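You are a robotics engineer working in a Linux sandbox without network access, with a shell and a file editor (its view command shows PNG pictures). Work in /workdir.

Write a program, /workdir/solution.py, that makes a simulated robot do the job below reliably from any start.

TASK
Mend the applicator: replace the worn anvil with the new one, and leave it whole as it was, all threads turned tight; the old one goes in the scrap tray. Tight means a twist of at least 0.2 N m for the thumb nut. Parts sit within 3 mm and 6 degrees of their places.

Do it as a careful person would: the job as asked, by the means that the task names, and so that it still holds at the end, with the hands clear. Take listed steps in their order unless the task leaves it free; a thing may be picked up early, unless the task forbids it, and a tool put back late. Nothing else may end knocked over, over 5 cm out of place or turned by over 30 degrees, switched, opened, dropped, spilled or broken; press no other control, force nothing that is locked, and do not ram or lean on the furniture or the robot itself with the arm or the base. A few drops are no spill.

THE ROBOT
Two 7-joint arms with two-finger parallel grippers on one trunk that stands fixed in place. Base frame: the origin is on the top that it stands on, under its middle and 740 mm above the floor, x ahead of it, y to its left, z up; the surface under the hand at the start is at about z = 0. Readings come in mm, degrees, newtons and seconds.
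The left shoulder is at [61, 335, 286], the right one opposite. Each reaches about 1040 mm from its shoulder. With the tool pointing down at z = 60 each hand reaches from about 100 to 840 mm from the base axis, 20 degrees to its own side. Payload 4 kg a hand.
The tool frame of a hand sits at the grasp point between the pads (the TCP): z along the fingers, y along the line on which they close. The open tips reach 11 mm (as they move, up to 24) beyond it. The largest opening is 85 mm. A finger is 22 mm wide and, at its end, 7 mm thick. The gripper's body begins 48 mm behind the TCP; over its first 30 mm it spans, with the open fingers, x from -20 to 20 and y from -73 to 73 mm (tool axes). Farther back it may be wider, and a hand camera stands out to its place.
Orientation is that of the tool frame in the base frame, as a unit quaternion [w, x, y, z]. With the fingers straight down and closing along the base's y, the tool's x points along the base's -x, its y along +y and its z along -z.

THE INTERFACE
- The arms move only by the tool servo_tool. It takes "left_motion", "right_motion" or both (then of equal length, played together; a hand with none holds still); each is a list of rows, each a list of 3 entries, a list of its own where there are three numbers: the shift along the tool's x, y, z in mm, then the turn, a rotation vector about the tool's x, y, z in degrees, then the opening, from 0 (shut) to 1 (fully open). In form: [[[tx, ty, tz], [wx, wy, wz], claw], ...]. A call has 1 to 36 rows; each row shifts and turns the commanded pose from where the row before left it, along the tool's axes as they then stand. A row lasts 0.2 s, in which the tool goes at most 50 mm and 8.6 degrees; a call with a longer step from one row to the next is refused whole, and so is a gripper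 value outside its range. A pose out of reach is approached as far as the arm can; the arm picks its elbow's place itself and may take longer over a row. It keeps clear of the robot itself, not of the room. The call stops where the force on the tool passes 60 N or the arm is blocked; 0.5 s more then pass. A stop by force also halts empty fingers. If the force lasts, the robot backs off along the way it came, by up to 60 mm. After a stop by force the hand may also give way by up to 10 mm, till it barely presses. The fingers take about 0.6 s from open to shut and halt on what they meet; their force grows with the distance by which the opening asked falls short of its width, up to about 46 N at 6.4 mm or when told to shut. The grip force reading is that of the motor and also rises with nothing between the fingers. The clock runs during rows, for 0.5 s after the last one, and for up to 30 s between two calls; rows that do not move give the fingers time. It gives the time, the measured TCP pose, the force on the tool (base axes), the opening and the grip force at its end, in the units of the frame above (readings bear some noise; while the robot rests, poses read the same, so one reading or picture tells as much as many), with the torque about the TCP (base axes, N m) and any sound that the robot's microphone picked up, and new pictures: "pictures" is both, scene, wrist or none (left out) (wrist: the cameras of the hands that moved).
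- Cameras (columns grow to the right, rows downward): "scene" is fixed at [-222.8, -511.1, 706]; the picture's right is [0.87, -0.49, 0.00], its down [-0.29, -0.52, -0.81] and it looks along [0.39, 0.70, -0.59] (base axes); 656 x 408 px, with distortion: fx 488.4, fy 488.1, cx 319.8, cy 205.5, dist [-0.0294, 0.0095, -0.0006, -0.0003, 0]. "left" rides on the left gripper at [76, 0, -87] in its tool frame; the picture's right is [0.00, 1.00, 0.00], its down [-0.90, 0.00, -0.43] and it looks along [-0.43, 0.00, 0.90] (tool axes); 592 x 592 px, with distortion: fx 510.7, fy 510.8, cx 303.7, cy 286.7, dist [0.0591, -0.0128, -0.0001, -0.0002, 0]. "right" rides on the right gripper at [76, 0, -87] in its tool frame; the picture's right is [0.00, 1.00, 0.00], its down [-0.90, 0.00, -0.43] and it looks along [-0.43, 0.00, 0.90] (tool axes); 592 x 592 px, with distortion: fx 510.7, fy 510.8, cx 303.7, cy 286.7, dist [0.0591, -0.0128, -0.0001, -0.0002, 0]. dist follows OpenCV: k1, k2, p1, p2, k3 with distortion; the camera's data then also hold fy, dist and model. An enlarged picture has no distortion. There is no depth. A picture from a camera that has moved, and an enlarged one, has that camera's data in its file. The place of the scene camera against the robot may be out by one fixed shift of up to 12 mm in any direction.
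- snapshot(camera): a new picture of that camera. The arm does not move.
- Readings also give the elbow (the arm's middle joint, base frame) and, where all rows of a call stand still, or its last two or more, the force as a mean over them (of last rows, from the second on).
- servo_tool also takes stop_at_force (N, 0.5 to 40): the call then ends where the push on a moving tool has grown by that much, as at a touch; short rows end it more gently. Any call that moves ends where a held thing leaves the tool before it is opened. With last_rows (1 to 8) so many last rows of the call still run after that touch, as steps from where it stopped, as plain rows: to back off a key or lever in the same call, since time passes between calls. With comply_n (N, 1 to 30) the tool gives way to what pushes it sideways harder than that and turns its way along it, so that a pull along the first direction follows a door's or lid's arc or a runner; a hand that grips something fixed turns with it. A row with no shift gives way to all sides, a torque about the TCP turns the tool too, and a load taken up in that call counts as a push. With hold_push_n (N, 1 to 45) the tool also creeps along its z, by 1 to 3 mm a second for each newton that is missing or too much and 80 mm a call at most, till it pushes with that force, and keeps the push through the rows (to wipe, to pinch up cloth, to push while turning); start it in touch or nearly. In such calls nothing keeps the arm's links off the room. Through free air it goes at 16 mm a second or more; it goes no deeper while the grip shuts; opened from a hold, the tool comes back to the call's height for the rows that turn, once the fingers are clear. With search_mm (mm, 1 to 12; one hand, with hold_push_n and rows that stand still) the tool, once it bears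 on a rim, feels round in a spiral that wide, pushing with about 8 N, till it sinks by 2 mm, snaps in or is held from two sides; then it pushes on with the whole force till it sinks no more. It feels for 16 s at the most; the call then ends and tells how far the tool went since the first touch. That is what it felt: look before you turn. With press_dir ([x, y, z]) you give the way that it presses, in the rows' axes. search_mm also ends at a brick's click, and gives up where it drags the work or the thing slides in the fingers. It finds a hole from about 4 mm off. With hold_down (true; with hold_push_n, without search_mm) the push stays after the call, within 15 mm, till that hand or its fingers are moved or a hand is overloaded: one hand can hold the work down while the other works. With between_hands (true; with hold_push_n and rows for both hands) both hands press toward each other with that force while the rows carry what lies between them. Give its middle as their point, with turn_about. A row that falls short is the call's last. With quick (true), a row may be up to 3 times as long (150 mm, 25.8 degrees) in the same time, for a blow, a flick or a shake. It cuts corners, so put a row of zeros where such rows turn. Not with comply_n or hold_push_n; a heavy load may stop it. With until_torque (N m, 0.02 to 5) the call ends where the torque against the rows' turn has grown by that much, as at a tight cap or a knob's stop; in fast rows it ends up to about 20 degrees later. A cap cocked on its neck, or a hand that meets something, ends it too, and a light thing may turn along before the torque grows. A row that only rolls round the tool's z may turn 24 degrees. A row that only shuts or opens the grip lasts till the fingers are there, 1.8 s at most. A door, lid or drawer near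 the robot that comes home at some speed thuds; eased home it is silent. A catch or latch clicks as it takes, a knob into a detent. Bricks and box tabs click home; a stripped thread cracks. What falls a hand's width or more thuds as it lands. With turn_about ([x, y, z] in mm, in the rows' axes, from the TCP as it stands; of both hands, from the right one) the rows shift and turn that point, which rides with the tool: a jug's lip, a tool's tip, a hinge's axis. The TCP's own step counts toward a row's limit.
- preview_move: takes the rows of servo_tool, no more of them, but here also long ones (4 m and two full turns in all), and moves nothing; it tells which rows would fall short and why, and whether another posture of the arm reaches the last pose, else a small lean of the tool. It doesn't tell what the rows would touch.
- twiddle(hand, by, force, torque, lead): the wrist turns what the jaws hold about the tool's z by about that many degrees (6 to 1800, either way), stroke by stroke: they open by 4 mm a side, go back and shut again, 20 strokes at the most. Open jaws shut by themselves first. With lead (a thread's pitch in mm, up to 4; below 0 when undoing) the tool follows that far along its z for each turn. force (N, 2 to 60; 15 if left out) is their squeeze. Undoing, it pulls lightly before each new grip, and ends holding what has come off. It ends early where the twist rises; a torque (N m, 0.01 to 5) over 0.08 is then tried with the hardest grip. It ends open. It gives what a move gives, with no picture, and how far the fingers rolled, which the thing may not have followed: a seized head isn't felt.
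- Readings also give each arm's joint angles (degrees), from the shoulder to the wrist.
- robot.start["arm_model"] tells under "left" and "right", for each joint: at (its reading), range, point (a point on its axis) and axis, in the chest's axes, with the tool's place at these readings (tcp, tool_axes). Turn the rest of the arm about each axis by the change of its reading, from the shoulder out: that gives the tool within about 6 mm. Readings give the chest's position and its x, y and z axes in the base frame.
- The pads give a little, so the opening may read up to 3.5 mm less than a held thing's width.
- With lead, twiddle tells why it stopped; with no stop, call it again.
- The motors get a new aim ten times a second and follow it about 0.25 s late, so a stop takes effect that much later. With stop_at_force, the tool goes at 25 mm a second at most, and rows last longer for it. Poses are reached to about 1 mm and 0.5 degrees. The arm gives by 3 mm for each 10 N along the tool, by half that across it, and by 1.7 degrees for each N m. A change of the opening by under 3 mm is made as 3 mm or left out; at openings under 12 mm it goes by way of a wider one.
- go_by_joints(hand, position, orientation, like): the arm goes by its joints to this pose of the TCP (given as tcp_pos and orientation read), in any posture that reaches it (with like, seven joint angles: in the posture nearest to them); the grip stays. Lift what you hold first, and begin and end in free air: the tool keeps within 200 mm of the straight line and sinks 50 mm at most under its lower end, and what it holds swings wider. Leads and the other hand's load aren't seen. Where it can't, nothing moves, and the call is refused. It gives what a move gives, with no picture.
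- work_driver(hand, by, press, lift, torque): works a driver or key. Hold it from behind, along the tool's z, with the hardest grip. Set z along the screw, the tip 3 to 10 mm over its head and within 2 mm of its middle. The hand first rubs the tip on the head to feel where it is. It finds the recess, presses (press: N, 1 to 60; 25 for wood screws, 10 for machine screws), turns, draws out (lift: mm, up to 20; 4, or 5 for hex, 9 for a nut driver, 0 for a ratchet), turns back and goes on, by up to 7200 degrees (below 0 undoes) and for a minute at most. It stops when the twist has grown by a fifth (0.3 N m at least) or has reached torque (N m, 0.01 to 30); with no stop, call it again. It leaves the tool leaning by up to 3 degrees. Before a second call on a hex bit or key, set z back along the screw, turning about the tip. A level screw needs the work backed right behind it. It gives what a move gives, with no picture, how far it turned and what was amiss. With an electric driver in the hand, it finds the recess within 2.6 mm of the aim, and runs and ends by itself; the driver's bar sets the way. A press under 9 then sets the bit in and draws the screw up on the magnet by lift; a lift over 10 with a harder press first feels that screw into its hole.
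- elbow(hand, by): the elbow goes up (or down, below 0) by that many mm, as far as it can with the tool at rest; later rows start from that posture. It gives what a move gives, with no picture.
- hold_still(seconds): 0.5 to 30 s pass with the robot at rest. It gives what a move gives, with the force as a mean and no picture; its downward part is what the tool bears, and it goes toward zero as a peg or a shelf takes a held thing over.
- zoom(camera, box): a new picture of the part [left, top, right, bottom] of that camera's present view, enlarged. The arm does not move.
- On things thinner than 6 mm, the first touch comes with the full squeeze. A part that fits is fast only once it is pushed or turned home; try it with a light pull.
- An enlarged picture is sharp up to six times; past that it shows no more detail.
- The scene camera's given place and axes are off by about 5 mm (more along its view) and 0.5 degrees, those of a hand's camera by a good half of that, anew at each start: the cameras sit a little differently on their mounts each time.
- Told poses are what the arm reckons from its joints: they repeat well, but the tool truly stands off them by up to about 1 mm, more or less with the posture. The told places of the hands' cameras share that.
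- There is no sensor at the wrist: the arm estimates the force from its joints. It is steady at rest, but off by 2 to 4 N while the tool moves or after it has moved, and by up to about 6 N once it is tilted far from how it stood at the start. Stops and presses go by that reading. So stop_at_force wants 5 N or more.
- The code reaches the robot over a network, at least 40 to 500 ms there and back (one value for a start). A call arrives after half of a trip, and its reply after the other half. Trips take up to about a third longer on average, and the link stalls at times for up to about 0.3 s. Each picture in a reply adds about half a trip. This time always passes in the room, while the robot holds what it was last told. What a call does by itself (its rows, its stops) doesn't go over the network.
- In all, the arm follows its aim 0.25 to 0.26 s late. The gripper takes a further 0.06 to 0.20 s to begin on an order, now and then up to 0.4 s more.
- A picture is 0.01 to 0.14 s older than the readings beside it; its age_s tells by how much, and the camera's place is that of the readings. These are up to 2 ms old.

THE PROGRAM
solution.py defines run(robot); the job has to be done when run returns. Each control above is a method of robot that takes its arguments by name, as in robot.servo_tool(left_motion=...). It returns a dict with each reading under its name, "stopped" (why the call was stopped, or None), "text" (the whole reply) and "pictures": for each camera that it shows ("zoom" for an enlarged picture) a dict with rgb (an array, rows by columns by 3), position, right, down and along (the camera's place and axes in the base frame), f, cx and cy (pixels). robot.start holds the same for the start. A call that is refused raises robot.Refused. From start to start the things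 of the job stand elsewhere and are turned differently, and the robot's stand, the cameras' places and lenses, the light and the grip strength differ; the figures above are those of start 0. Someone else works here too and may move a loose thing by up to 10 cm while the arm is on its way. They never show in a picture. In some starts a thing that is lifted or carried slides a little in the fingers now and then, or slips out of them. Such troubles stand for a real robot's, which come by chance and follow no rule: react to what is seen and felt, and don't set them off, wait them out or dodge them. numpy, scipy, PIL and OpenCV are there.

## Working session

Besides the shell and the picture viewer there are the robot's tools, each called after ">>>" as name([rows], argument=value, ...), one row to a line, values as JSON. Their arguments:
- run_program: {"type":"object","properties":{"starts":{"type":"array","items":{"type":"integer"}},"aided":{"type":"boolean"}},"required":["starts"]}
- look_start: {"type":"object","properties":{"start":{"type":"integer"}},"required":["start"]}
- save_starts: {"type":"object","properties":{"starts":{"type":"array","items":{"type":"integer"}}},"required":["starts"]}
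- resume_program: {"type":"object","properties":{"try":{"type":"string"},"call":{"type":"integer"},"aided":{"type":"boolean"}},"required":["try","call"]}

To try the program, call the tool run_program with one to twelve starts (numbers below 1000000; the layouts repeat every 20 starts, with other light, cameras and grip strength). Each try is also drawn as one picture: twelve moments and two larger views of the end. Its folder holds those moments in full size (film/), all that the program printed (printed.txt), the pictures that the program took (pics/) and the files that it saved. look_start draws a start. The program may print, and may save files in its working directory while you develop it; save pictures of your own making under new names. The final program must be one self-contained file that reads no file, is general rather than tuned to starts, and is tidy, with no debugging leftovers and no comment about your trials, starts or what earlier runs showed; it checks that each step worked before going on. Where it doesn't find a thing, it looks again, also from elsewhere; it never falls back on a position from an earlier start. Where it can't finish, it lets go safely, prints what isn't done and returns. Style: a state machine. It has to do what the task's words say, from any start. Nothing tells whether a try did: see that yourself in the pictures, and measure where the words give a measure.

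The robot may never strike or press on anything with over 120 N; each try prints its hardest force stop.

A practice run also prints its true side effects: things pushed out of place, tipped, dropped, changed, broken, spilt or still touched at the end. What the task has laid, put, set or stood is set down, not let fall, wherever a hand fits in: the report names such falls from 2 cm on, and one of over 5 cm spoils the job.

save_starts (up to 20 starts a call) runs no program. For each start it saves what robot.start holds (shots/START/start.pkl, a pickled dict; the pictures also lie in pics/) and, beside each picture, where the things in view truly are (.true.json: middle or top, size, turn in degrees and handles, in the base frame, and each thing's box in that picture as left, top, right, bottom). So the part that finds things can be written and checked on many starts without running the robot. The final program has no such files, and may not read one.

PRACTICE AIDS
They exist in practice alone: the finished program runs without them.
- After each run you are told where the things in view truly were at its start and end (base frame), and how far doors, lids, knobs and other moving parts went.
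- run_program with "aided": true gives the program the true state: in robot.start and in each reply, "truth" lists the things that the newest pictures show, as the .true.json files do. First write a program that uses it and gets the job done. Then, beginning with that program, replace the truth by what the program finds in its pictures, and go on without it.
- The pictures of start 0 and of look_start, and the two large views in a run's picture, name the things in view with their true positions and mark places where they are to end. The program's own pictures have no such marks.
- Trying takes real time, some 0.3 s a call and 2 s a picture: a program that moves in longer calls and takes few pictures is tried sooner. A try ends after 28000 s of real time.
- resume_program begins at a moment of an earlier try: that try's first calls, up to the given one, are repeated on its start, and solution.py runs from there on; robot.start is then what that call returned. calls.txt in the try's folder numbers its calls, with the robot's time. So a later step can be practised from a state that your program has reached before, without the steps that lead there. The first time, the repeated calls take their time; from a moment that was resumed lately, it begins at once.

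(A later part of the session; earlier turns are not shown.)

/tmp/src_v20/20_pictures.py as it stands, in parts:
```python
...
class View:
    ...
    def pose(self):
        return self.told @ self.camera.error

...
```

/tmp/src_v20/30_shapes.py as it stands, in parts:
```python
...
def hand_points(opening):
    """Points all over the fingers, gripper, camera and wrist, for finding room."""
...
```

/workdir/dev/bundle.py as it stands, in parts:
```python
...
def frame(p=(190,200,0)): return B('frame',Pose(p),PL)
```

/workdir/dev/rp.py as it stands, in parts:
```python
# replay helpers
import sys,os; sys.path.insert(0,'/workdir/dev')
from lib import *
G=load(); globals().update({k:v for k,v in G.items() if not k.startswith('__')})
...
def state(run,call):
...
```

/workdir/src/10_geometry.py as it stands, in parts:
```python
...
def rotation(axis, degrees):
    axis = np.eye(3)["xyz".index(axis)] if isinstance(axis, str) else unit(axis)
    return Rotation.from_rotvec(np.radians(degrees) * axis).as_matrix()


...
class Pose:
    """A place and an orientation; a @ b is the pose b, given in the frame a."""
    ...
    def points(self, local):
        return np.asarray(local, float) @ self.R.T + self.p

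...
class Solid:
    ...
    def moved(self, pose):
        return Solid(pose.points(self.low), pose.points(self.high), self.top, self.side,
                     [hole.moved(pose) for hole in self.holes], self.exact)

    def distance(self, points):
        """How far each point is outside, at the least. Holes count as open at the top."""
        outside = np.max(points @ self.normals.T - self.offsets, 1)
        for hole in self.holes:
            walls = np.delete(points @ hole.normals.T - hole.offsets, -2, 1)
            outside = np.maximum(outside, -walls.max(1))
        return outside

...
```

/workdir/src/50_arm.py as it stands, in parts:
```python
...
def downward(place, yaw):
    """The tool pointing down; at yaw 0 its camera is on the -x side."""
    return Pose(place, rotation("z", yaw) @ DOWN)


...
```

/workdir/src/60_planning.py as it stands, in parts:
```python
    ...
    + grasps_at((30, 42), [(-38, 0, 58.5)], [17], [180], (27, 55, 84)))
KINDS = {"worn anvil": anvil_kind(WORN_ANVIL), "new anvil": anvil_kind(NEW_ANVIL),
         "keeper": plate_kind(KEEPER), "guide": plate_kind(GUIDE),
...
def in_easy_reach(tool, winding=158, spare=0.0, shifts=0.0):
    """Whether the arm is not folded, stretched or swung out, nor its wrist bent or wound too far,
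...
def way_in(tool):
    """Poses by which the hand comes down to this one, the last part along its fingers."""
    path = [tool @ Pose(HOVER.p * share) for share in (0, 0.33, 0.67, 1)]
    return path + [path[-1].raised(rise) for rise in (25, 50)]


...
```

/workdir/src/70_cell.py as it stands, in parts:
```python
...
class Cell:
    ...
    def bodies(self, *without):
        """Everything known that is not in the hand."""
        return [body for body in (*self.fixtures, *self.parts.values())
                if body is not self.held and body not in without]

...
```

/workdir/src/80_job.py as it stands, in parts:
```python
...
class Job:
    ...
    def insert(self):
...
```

```bash
cd /workdir/dev; export OMP_NUM_THREADS=1; cat > /tmp/t9.py <<'E'
import sys; sys.path.insert(0,'/workdir/dev')
from rp import *
names={id(v):k for k,v in G.items() if isinstance(v,Shape)}
def rep(c,part,t,op):
    pts=np.vstack([p.points(hand_points(op)) for p in way_in(t)]); d={}
    for b in c.bodies(part):
        for i,s in enumerate(b.shape.solids):
            v=s.moved(b.pose).distance(pts).min()
            if v<2: d[names.get(id(b.shape),'trunk')+str(i)]=round(float(v),1)
    return bool(in_easy_reach(t,158,-12)),d
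c=state('024_start103',9999); c.held=None; p=c.parts['guide']; print(p.middle,c.frame.pose.p)
for y in (37,41,45):
  for lean,roll in ((0,0),(17,0),(0,-17),(17,-17),(34,-17)):
    t=downward(p.middle+[0,y,16-4.2],-90)@Pose(R=rotation('y',lean)@rotation('x',roll))@Pose((0,0,-24.3)); print(y,lean,roll,np.round(t.R[:,2],2),*rep(c,p,t,13))
c=state('024_start111',9999); c.held=None; p=c.parts['worn anvil']; print(p.middle,c.frame.pose.p,p.pose.R[:,2])
for y in (4,10):
  for lean,roll in ((0,0),(17,0),(0,-17),(17,-17),(34,-17)):
    t=downward(p.middle+[0,y,-3],-94)@Pose(R=rotation('y',lean)@rotation('x',roll))@Pose((0,0,-24.3)); print(y,lean,roll,np.round(t.R[:,2],2),*rep(c,p,t,19))
E
python /tmp/t9.py
```

```text
[140.61 148.84  39.01] [139.29 149.6    0.05]
37 0 0 [ 0.  0. -1.] True {'FRAME2': -2.8, 'FRAME3': 0.7, 'KEEPER0': 0.7, 'KEEPER2': 0.7}
37 17 0 [-0.    0.29 -0.96] True {'FRAME2': -4.3, 'FRAME3': -7.9, 'KEEPER0': -2.5}
37 0 -17 [ 0.29  0.   -0.96] True {'trunk4': -5.9, 'FRAME2': -0.3, 'KEEPER0': -3.2, 'KEEPER2': -0.9}
37 17 -17 [ 0.29  0.28 -0.91] True {'FRAME2': -4.2, 'FRAME3': -1.0, 'KEEPER0': -4.7, 'KEEPER2': 0.1}
37 34 -17 [ 0.29  0.53 -0.79] False {'FRAME1': 1.3, 'FRAME2': -4.2, 'FRAME3': -1.4, 'KEEPER0': -5.0, 'KEEPER2': 1.9, 'WORN_ANVIL3': -1.6}
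41 0 0 [ 0.  0. -1.] True {'trunk4': 1.6, 'FRAME2': -3.9, 'FRAME5': 1.0, 'KEEPER0': 0.7, 'KEEPER2': 0.7}
41 17 0 [-0.    0.29 -0.96] True {'FRAME2': -4.1, 'FRAME3': -6.6, 'KEEPER0': -2.5}
41 0 -17 [ 0.29  0.   -0.96] True {'trunk4': -9.9, 'FRAME2': -0.3, 'FRAME5': 0.4, 'KEEPER0': -3.2, 'KEEPER2': -2.6}
41 17 -17 [ 0.29  0.28 -0.91] True {'FRAME2': -4.1, 'FRAME3': -1.0, 'FRAME5': 1.1, 'KEEPER0': -4.7, 'KEEPER2': -0.6}
41 34 -17 [ 0.29  0.53 -0.79] False {'FRAME1': 1.3, 'FRAME2': -4.2, 'FRAME3': -1.3, 'KEEPER0': -5.0, 'KEEPER2': 0.5, 'WORN_ANVIL3': 0.4}
45 0 0 [ 0.  0. -1.] True {'trunk4': -1.2, 'FRAME2': 0.1, 'FRAME5': -2.9, 'KEEPER0': 0.7, 'KEEPER2': 0.7}
45 17 0 [-0.    0.29 -0.96] True {'FRAME2': -4.1, 'FRAME3': -2.9, 'FRAME5': -0.8, 'KEEPER0': -2.5}
45 0 -17 [ 0.29  0.   -0.96] True {'trunk4': -13.9, 'FRAME2': 0.1, 'FRAME5': -3.0, 'KEEPER0': -3.2, 'KEEPER2': -2.9}
45 17 -17 [ 0.29  0.28 -0.91] True {'FRAME2': -3.6, 'FRAME3': -0.9, 'FRAME5': -2.8, 'KEEPER0': -4.7, 'KEEPER2': -1.5}
45 34 -17 [ 0.29  0.53 -0.79] False {'FRAME1': 1.3, 'FRAME2': -4.0, 'FRAME3': -1.3, 'FRAME5': -1.9, 'KEEPER0': -5.0, 'KEEPER2': -0.1}
[170.94 161.81  47.19] [188.84 150.84   0.71] [0.07 1.   0.03]
4 0 0 [ 0.  0. -1.] True {'FRAME2': -3.1, 'FRAME3': -0.4}
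4 17 0 [ 0.02  0.29 -0.96] True {'FRAME1': 0.3, 'FRAME2': -4.3, 'FRAME3': -2.5}
4 0 -17 [ 0.29 -0.02 -0.96] True {'FRAME1': -1.3, 'FRAME2': 1.3}
4 17 -17 [ 0.31  0.26 -0.91] True {'FRAME1': -2.9, 'FRAME2': 1.4}
4 34 -17 [ 0.33  0.51 -0.79] False {'FRAME1': -2.7, 'FRAME2': 1.6}
10 0 0 [ 0.  0. -1.] True {'FRAME2': -3.1, 'FRAME3': -0.4}
10 17 0 [ 0.02  0.29 -0.96] True {'FRAME1': 0.3, 'FRAME2': -4.2, 'FRAME3': -6.3}
10 0 -17 [ 0.29 -0.02 -0.96] True {'FRAME1': -1.3, 'FRAME2': 1.7}
10 17 -17 [ 0.31  0.26 -0.91] True {'FRAME1': -2.9, 'FRAME2': 1.3}
10 34 -17 [ 0.33  0.51 -0.79] False {'FRAME1': -3.5, 'FRAME2': 1.5}
```

```bash
cd /workdir; ls; wc -l src/*.py; ls dev; cat dev/mk.py
```

```text
dev
pics
runs
shots
solution.py
src
start0
    7 src/00_head.py
  198 src/10_geometry.py
  249 src/20_pictures.py
   96 src/30_shapes.py
  171 src/40_search.py
  200 src/50_arm.py
  247 src/60_planning.py
  346 src/70_cell.py
  320 src/80_job.py
 1834 total
b1.py
b2.py
b3.py
b4.py
b5.py
base.py
bundle.py
c1.py
c2.py
c3.py
c4.py
d2.py
d3.py
d4.py
d5.py
dbg.py
dims.json
dims.py
dims_new.json
e1.py
e2.py
ed.py
g2.py
g3.py
g4.py
h1.py
layouts.py
lg.sh
lib.py
mk.py
mkres.py
mont.py
n1.py
n2.py
n3.py
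p1.py
p2.py
p3.py
p4.py
p5.py
rp.py
slides.py
sm.py
spy.py
tints.pkl
tri.py
w1.py
w2.py
x_drop.py
x_drop2.py
x_tight.py
x_torque.py
import sys; sys.path.insert(0,'/workdir/dev')
from lib import source
upto=sys.argv[1]; open('/workdir/solution.py','w').write(source(upto)+''.join('\n\n'+open(f'/workdir/dev/{n}.py').read() for n in sys.argv[2:]))
import py_compile; py_compile.compile('/workdir/solution.py',cfile='/tmp/x.pyc',doraise=True)
```

```bash
cd /workdir; cat src/00_head.py src/10_geometry.py src/20_pictures.py
```

```text
import dataclasses
import functools
import itertools

import cv2
import numpy as np
from scipy.spatial.transform import Rotation
# ---------------------------------------------------------------- geometry

UP = np.array([0.0, 0.0, 1.0])


def rotation(axis, degrees):
    axis = np.eye(3)["xyz".index(axis)] if isinstance(axis, str) else unit(axis)
    return Rotation.from_rotvec(np.radians(degrees) * axis).as_matrix()


def unit(v):
    v = np.asarray(v, float)
    return v / np.maximum(np.linalg.norm(v, axis=-1, keepdims=True), 1e-9)


def angle_between(a, b):
    return float(np.degrees(np.arccos(np.clip(unit(a) @ unit(b), -1, 1))))


def heading(v):
    return float(np.degrees(np.arctan2(v[1], v[0])))


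def wrapped(degrees, period=360.0):
    return (degrees + period / 2) % period - period / 2


class Pose:
    """A place and an orientation; a @ b is the pose b, given in the frame a."""

    def __init__(self, p=(0, 0, 0), R=np.eye(3)):
        self.p, self.R = np.array(p, float), np.array(R, float)

    def __matmul__(self, other):
        return Pose(self.p + self.R @ other.p, self.R @ other.R)

    def inverse(self):
        return Pose(-self.R.T @ self.p, self.R.T)

    def points(self, local):
        return np.asarray(local, float) @ self.R.T + self.p

    def shifted(self, by):
        return Pose(self.p + by, self.R)

    def raised(self, by):
        return self.shifted(by * UP)

    def spun(self, degrees):
        """Turned about the vertical through its own origin."""
        return Pose(self.p, rotation("z", degrees) @ self.R)

    def rolled(self, degrees):
        """Turned about its own z."""
        return Pose(self.p, self.R @ rotation("z", degrees))

    def turn_to(self, other):
        """The rotation vector, in degrees and own axes, that leads to the other orientation."""
        return Rotation.from_matrix(self.R.T @ other.R).as_rotvec(degrees=True)

    def gap_to(self, other):
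        return np.linalg.norm(other.p - self.p), np.linalg.norm(self.turn_to(other))


def is_near(pose, other, distance, angle):
    return bool(np.all(np.less(pose.gap_to(other), (distance, angle))))


class Solid:
    """A convex body between two anticlockwise outlines, less its holes.

    `top` is the colour of its level faces and `side` that of the others. The edges of a body
    that is not `exact` are not measured: it only hides things and takes up room.
    """

    def __init__(self, low, high, top, side=None, holes=(), exact=True):
        self.low, self.high = np.array(low, float), np.array(high, float)
        self.top, self.side, self.holes, self.exact = top, side or top, holes, exact
        self.round = len(self.low) > 12
        sides = unit(np.cross(np.roll(self.low, -1, 0) - self.low, self.high - self.low))
        cap = unit(np.cross(self.high[1] - self.high[0], self.high[2] - self.high[1]))
        base = unit(np.cross(self.low[2] - self.low[1], self.low[1] - self.low[0]))
        self.normals = np.vstack([sides, cap, base])
        self.offsets = np.sum(self.normals * np.vstack([self.low, self.high[0], self.low[0]]), 1)
        self.corners = np.vstack([self.low, self.high])
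        self.middle = self.corners.mean(0)
        self.radius = np.linalg.norm(self.corners - self.middle, axis=1).max()

    def moved(self, pose):
        return Solid(pose.points(self.low), pose.points(self.high), self.top, self.side,
                     [hole.moved(pose) for hole in self.holes], self.exact)

    def distance(self, points):
        """How far each point is outside, at the least. Holes count as open at the top."""
        outside = np.max(points @ self.normals.T - self.offsets, 1)
        for hole in self.holes:
            walls = np.delete(points @ hole.normals.T - hole.offsets, -2, 1)
            outside = np.maximum(outside, -walls.max(1))
        return outside

    def span(self, origin, rays):
        """Where unit rays enter and leave the full body, and through which faces."""
        slope = rays @ self.normals.T
        slope[np.abs(slope) < 1e-9] = 1e-9
        reach = (self.offsets - self.normals @ origin) / slope
        enter, leave = np.where(slope < 0, reach, -np.inf), np.where(slope > 0, reach, np.inf)
        return enter.max(1), leave.min(1), enter.argmax(1), leave.argmin(1)

    def hit(self, origin, rays):
        """The distance along each ray to the surface (inf for a miss) and the normal there."""
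        near, far, face, _ = self.span(origin, rays)
        normal = self.normals[face]
        for hole in self.holes:
            enter, leave, _, wall = hole.span(origin, rays)
            inside = (enter <= near + 1e-3) & (near < leave)
            near = np.where(inside, leave, near)
            normal[inside] = -hole.normals[wall[inside]]
        return np.where((near < far - 1e-3) & (near > 0), near, np.inf), normal

    def edges(self, spacing):
        """Rows of point, tangent and the normals of the two faces, along every edge."""
        rows, count = [], len(self.low)
        for k in range(count):
            after = (k + 1) % count
            creases = [(self.low[k], self.low[after], 0), (self.high[k], self.high[after], 0),
                       (self.low[k], self.high[k], self.round)]
            for a, b, smooth in creases:
                n = max(1, round(np.linalg.norm(b - a) / spacing))
                points = a + np.outer((np.arange(n) + 0.5) / n, b - a)
                rest = np.r_[unit(b - a), smooth * self.normals[k - 1], smooth * self.normals[k]]
                rows.append(np.hstack([points, np.tile(rest, (n, 1))]))
        return np.vstack(rows + [hole.edges(spacing) for hole in self.holes])

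    def outline(self, spacing):
        """Points along the outer edges, corners included."""
        step = 2 if self.round else 1
        bare = Solid(self.low[::step], self.high[::step], self.top)
        return np.vstack([bare.corners, bare.edges(spacing)[:, :3]])


def rectangle(x, y, z):
    return [(x[0], y[0], z), (x[1], y[0], z), (x[1], y[1], z), (x[0], y[1], z)]


def about(half, middle=0.0):
    return middle - half, middle + half


def box(x, y, z, top="any", **more):
    return Solid(rectangle(x, y, z[0]), rectangle(x, y, z[1]), top, **more)


def disc(radius, z, top="any", at=(0, 0), taper=0.0, **more):
    angles = np.linspace(0, 2 * np.pi, 28, endpoint=False)
    ring = np.c_[np.cos(angles), np.sin(angles)] * 1.003
    return Solid(*(np.c_[ring * r + at, np.full(len(ring), level)]
                   for r, level in zip((radius, radius - taper), z)), top, **more)


class Shape:
    """The solids of one rigid thing, in its own frame; the hand keeps `berth` mm from it."""

    def __init__(self, *solids, spacing=1.5, berth=6):
        self.solids, self.berth = solids, berth
        self.outline = np.vstack([s.outline(10) for s in solids])
        self.colours = {COLOUR[name] for s in solids for name in (s.top, s.side)}
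        self.edges = np.vstack([s.edges(spacing) for s in solids if s.exact] + [np.zeros((0, 12))])
        self.corners = np.vstack([s.corners for s in solids])
        self.middle = (self.corners.min(0) + self.corners.max(0)) / 2
        self.radius = np.linalg.norm(self.corners - self.middle, axis=1).max()


class Body:
    """A shape at a pose in the base frame."""

    def __init__(self, shape, pose):
        self.shape, self.pose = shape, pose

    @property
    def middle(self):
        return self.pose.points(self.shape.middle)


def trace(bodies, origin, rays):
    """For unit rays from one point: the distance, body, colour and normal of what each meets."""
    distance, which = np.full(len(rays), np.inf), np.full(len(rays), -1)
    colour, normal = np.full(len(rays), -1), np.zeros((len(rays), 3))
    for index, body in enumerate(bodies):
        start, local = body.pose.inverse().points(origin), rays @ body.pose.R
        for solid in body.shape.solids:
            toward = solid.middle - start
            near = np.flatnonzero(toward @ toward - (local @ toward) ** 2 < solid.radius ** 2)
            reach, facing = solid.hit(start, local[near])
            closer = reach < distance[near]
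            near, facing = near[closer], facing[closer] @ body.pose.R.T
            distance[near], which[near], normal[near] = reach[closer], index, facing
            colour[near] = np.where(facing[:, 2] > 0.75, COLOUR[solid.top], COLOUR[solid.side])
    return distance, which, colour, normal
# ---------------------------------------------------------------- pictures

# Ranges of log(red / green), log(blue / green) and log brightness against the bench top.
TINTS = {
    "any": [(-9, 9), (-9, 9), (-9, 9)],
    "bench": [(-0.27, -0.15), (0.12, 0.27), (-0.9, 0.6)],
    "steel": [(-0.03, 0.14), (-0.17, 0.03), (-0.7, 0.8)],
    "green": [(-1.7, -0.5), (-1.1, -0.22), (-1.6, 0.1)],
    "paint": [(-1.0, -0.5), (-0.5, -0.22), (-2.0, 0.1)],
    "brass": [(0.15, 0.36), (-1.2, -0.62), (-1.3, 0.5)],
    "dark": [(-0.2, 0.18), (-0.2, 0.17), (-3, -0.75)],
    "red": [(0.9, 2.5), (-0.35, 0.3), (-2, 0.2)],
    "crate": [(0.9, 2.5), (-0.03, 0.3), (-2, 0.2)],
    "brown": [(0.25, 1.5), (-0.6, -0.22), (-2.2, -0.2)],
    "white": [(0.0, 0.1), (-0.11, 0.02), (0.35, 2)],
}
COLOUR = {name: index for index, name in enumerate(TINTS)}
TINT_RANGES = np.array(list(TINTS.values()), np.float32)
TINT_SLACK = np.array([0.05, 0.06, 0.15], np.float32)
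BENCH_RGB = np.array([0.81, 1.01, 1.23], np.float32)


def tint_of(rgb):
    level = np.log(rgb + 0.06)
    return np.stack([level[..., 0] - level[..., 1], level[..., 2] - level[..., 1],
                     level.mean(-1)], -1)


def likeness(tint, colour):
    """From 0 to 1: how well the tints suit a colour, or each its own colour."""
    ranges = TINT_RANGES[colour]
    outside = np.maximum(0, np.maximum(ranges[..., 0] - tint, tint - ranges[..., 1]))
    return np.exp(-0.5 * np.sum((outside / TINT_SLACK) ** 2, -1))


class Camera:
    """What is learnt of the hand camera: its error of place and the gain of its colours."""

    def __init__(self):
        self.error, self.gain = Pose(), np.full(3, 1 / 90, np.float32)

    def balance(self, views):
        """Sets the gain so that the blue bench top has its known colour."""
        rgb = np.vstack([view.raw[::4, ::4].reshape(-1, 3) for view in views])
        blue = (rgb[:, 2] > 1.2 * rgb[:, 0]) & (rgb[:, 2] > 1.05 * rgb[:, 1]) & (rgb[:, 1] > 40)
        if blue.mean() > 0.02:
            self.gain = BENCH_RGB / np.median(rgb[blue], 0)


class View:
    """One picture, free of distortion, with the bodies that were in the hand at the time."""

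    def __init__(self, picture, camera, near_bodies=()):
        self.camera, self.near_bodies = camera, list(near_bodies)
        self.f, self.centre = picture["f"], np.array([picture["cx"], picture["cy"]])
        self.told = Pose(picture["position"], Rotation.from_matrix(
            np.c_[picture["right"], picture["down"], picture["along"]]).as_matrix())
        self.raw = cv2.GaussianBlur(picture["rgb"].astype(np.float32), (0, 0), 0.8)
        self.size = np.array(self.raw.shape[1::-1])

    @property
    def pose(self):
        return self.told @ self.camera.error

    def project(self, points):
        local = self.pose.inverse().points(points)
        depth = np.maximum(local[..., 2:], 1.0)
        return self.f * local[..., :2] / depth + self.centre, depth[..., 0]

    def rays(self, pixels):
        flat = (np.asarray(pixels, float) - self.centre) / self.f
        return unit(np.concatenate([flat, np.ones_like(flat[..., :1])], -1)) @ self.pose.R.T

    def on_level(self, pixels, height):
        rays, eye = self.rays(pixels), self.pose.p
        return eye + rays * (height - eye[2]) / np.minimum(rays[..., 2:], -0.05)

    def shows(self, pixels, border=4):
        return np.all((pixels > border) & (pixels < self.size - 1 - border), -1)

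    def colours(self, pixels):
        """The balanced colours at a two-dimensional array of pixels."""
        return cv2.remap(self.raw, pixels.astype(np.float32), None, cv2.INTER_LINEAR,
                         borderMode=cv2.BORDER_REPLICATE) * self.camera.gain


class Edges:
    """The visible edge points of a body in one view, and the picture's edges near each."""

    CANDIDATES = 4

    def __init__(self, view, body, others, reach_mm):
        self.view = view
        rows, eye = body.shape.edges, view.pose.p
        points = body.pose.points(rows[:, :3])
        along, before, after = (rows[:, k:k + 3] @ body.pose.R.T for k in (3, 6, 9))
        pixels, depth = view.project(points)
        outline = np.sum(before * (points - eye), 1) * np.sum(after * (points - eye), 1) <= 0
        along = view.project(points + along)[0] - pixels
        keep = outline & view.shows(pixels) & (np.linalg.norm(along, axis=1) > 0.25 * view.f / depth)
        points, pixels, depth, along = points[keep], pixels[keep], depth[keep], unit(along[keep])
        across = along[:, ::-1] * [1, -1]
        scene = [body] + [b for b in [*others, *view.near_bodies] if b is not body]
        keep, sides = self._visible(scene, points, pixels, across)
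        self.points, self.pixels, self.across = points[keep], pixels[keep], across[keep]
        self.count, self.scale = len(self.points), view.f / depth[keep]
        moved = view.project(self.points[:, None] + 0.1 * np.eye(3))[0] - self.pixels[:, None]
        self.gradient = np.sum(moved * self.across[:, None], 2) / 0.1
        self.offsets = self.strengths = np.zeros((0, self.CANDIDATES))
        if self.count:
            reach = int(np.clip(reach_mm * np.median(self.scale), 4, 70))
            self._measure(along[keep], sides[:, keep], reach)

    def _visible(self, scene, points, pixels, across):
        """Which points part two unlike surfaces in plain sight, and the colours of those."""
        view, eye = self.view, self.view.pose.p
        rays = view.rays(np.vstack([pixels - 2 * across, pixels + 2 * across]))
        distance, which, colour, normal = (a.reshape(2, len(points), *a.shape[1:])
                                           for a in trace(scene, eye, rays))
        behind = np.minimum(distance, 1e4) - np.linalg.norm(points - eye, axis=1)
        slack = 1 + 6 * np.linalg.norm(points - eye, axis=1) / view.f
        own = (which == 0) & (np.abs(behind) < slack)
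        unlike = ((colour[0] != colour[1]) | (np.sum(normal[0] * normal[1], 1) < 0.85)
                  | (behind.max(0) > 2 * slack))
        return own.any(0) & (behind.min(0) > -slack) & unlike, np.maximum(colour, 0)

    def _measure(self, along, sides, reach):
        """Finds the strongest steps of the right colours across each point."""
        steps = np.arange(-reach - 3, reach + 4)
        line = self.pixels[:, None] + steps[:, None] * self.across[:, None]
        spread = 0.4 * self.scale[:, None] * along
        profile = np.mean([self.view.colours(line + k * spread[:, None]) for k in (-1, 0, 1)], 0)
        slope = np.linalg.norm(profile[:, 2:] - profile[:, :-2], axis=2)
        lower, middle, upper = slope[:, 1:-3], slope[:, 2:-2], slope[:, 3:-1]
        contrast = middle / (profile[:, 3:-3].mean(2) + 0.3)
        tint = tint_of(profile)
        suits = ((0.1 + 0.9 * likeness(tint[:, :-6], sides[0][:, None]))
                 * (0.1 + 0.9 * likeness(tint[:, 6:], sides[1][:, None])))
        peak = (middle >= lower) & (middle > upper) & self.view.shows(line[:, 3:-3])
        strength = peak * suits * contrast ** 2 / (contrast ** 2 + 0.09 ** 2)
        offset = steps[3:-3] + 0.5 * (upper - lower) / np.maximum(2 * middle - lower - upper, 1e-6)
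        best = np.argsort(-strength, 1)[:, :self.CANDIDATES]
        self.strengths = np.take_along_axis(strength, best, 1)
        self.offsets = np.where(self.strengths > 0, np.take_along_axis(offset, best, 1), 0)

    def by_motion(self, frame):
        """Pixels of shift for each mm along, and each degree about, the axes of a frame."""
        turn = np.radians(np.cross(self.points - frame.p, self.gradient))
        return np.hstack([self.gradient @ frame.R, turn @ frame.R])


def motion(values):
    return Pose(values[:3], Rotation.from_rotvec(values[3:], degrees=True).as_matrix())


def align(edges, slopes, so_far, search):
    """The change of parameters that lays the edges on the pictures', and the share that then fit.

    Parameters count in units of their expected spread; `so_far` is how far they have gone.
    """
    offsets, strengths = (np.vstack([getattr(e, name) for e in edges])
                          for name in ("offsets", "strengths"))
    grain = np.maximum(0.9, 0.22 * np.concatenate([e.scale for e in edges]))[:, None]

    def merit(guesses, blur, every=1):
        miss = (offsets[::every] - (guesses @ slopes[::every].T)[..., None]) / (blur * grain[::every])
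        match = np.max(strengths[::every] * np.exp(-0.5 * miss ** 2), -1)
        return every * np.log(match + 0.1).sum(-1) - 4 * np.sum((guesses + so_far) ** 2, -1)

    def descend(guess, blurs):
        for blur in blurs:
            miss = (offsets - (slopes @ guess)[:, None]) / (blur * grain)
            match = strengths * np.exp(-0.5 * miss ** 2)
            mass = match.sum(1) + 1e-9
            weighted = slopes.T * mass / (mass + 0.1) / (2 * blur * grain[:, 0]) ** 2
            guess = np.linalg.solve(weighted @ slopes + np.eye(len(guess)),
                                    weighted @ (np.sum(match * offsets, 1) / mass) - so_far)
        return guess

    fine = [2, 2, 1.5, 1.5, 1, 1, 1, 1]
    found = [descend(0 * so_far, fine)]
    if search:
        guesses = np.random.default_rng(0).normal(size=(1200, len(so_far))) - so_far
        ranks = np.argsort(-merit(guesses, 5, 1 + len(slopes) // 300))
        found += [descend(guess, [6, 5, 4, 4, 3, 3] + fine) for guess in guesses[ranks[:8]]]
    best = found[np.argmax(merit(np.array(found), 1))]
    miss = (offsets - (slopes @ best)[:, None]) / (1.5 * grain)
    return best, float(np.mean(np.max(strengths * np.exp(-0.5 * miss ** 2), 1)))


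def fit(views, body, others, spread, axes=Pose()):
    """Moves the body till its edges suit the views; gives the share of them that do, 0 to 1.

    `spread` is how far it may be off, in mm along and degrees about the given axes.
    """
    spread, so_far, support = np.array(spread, float), np.zeros(6), 0.0
    widest = 1 + 2.5 * spread[:3].max() + 1.5 * np.radians(spread[3:].max()) * body.shape.radius
    for reach in (widest, min(widest, 3), 1.5):
        frame = Pose(body.middle, axes.R)
        edges = [Edges(view, body, others, reach) for view in views]
        if sum(e.count for e in edges) < 20:
            return 0.0
        slopes = np.vstack([e.by_motion(frame) for e in edges]) * spread
        found, support = align(edges, slopes, so_far, search=reach == widest)
        body.pose = frame @ motion(found * spread) @ frame.inverse() @ body.pose
        so_far += found
    return support


def agreement(views, body, others):
    """From 0 to 1: how well the worst suited of the body's colours shows where it should."""
    scores, area = {}, 0
    for view in views:
        corners = view.project(body.pose.points(body.shape.corners))[0].clip(0, view.size - 1)
        grid = np.stack(np.meshgrid(*np.linspace(corners.min(0), corners.max(0), 70).T), -1)
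        scene = [body] + [b for b in [*others, *view.near_bodies] if b is not body]
        _, which, colour, _ = trace(scene, view.pose.p, view.rays(grid.reshape(-1, 2)))
        tint = tint_of(view.colours(grid)).reshape(-1, 3)
        area += np.sum(which == 0)
        for c in body.shape.colours - {COLOUR["any"]}:
            scores.setdefault(c, []).extend(likeness(tint[(which == 0) & (colour == c)], c))
    return min((np.mean(values) for values in scores.values() if len(values) > 40 + 0.05 * area), default=0.0)


def calibrate(views, body, finger_views):
    """Finds the camera's error of place, from the fingers and from a body on the bench that is
    seen from several sides. Gives the share of edges that then fit."""
    camera, seen = views[0].camera, [Body(body.shape, body.pose) for _ in views]
    camera.error = Pose()
    for view, trial in zip(views, seen):
        fit([view], trial, [], (4, 4, 4, 0.2, 0.2, 2))
    # From each side, the body seems to stand off its true place by the camera's error.
    slopes = np.vstack([np.c_[np.eye(3, 2), -view.told.R] for view in views])
    x, y, *shift = np.linalg.lstsq(slopes, np.concatenate([b.pose.p for b in seen]), rcond=None)[0]
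    camera.error = Pose(shift)
    body.pose = Pose((x, y, 0), rotation("z", heading(sum(b.pose.R[:, 0] for b in seen))))
    spread, so_far = np.array([2, 2, 2, 0.4, 0.4, 0.4, 3, 3, 1, 0.02, 0.02, 1]), np.zeros(12)
    for reach in (4, 2.5, 1.5):
        frame = Pose(body.middle)
        edges = [Edges(view, body, [], reach) for view in views]
        slopes = [np.hstack([-e.by_motion(e.view.pose), e.by_motion(frame)]) for e in edges]
        for view in finger_views:
            edges.append(Edges(view, view.near_bodies[0], [], reach))
            slopes.append(np.pad(-edges[-1].by_motion(view.pose), ((0, 0), (0, 6))))
        found, support = align(edges, np.vstack(slopes) * spread, so_far, search=reach > 3)
        camera.error = camera.error @ motion((found * spread)[:6])
        body.pose = frame @ motion((found * spread)[6:]) @ frame.inverse() @ body.pose
        so_far += found
    return support
```

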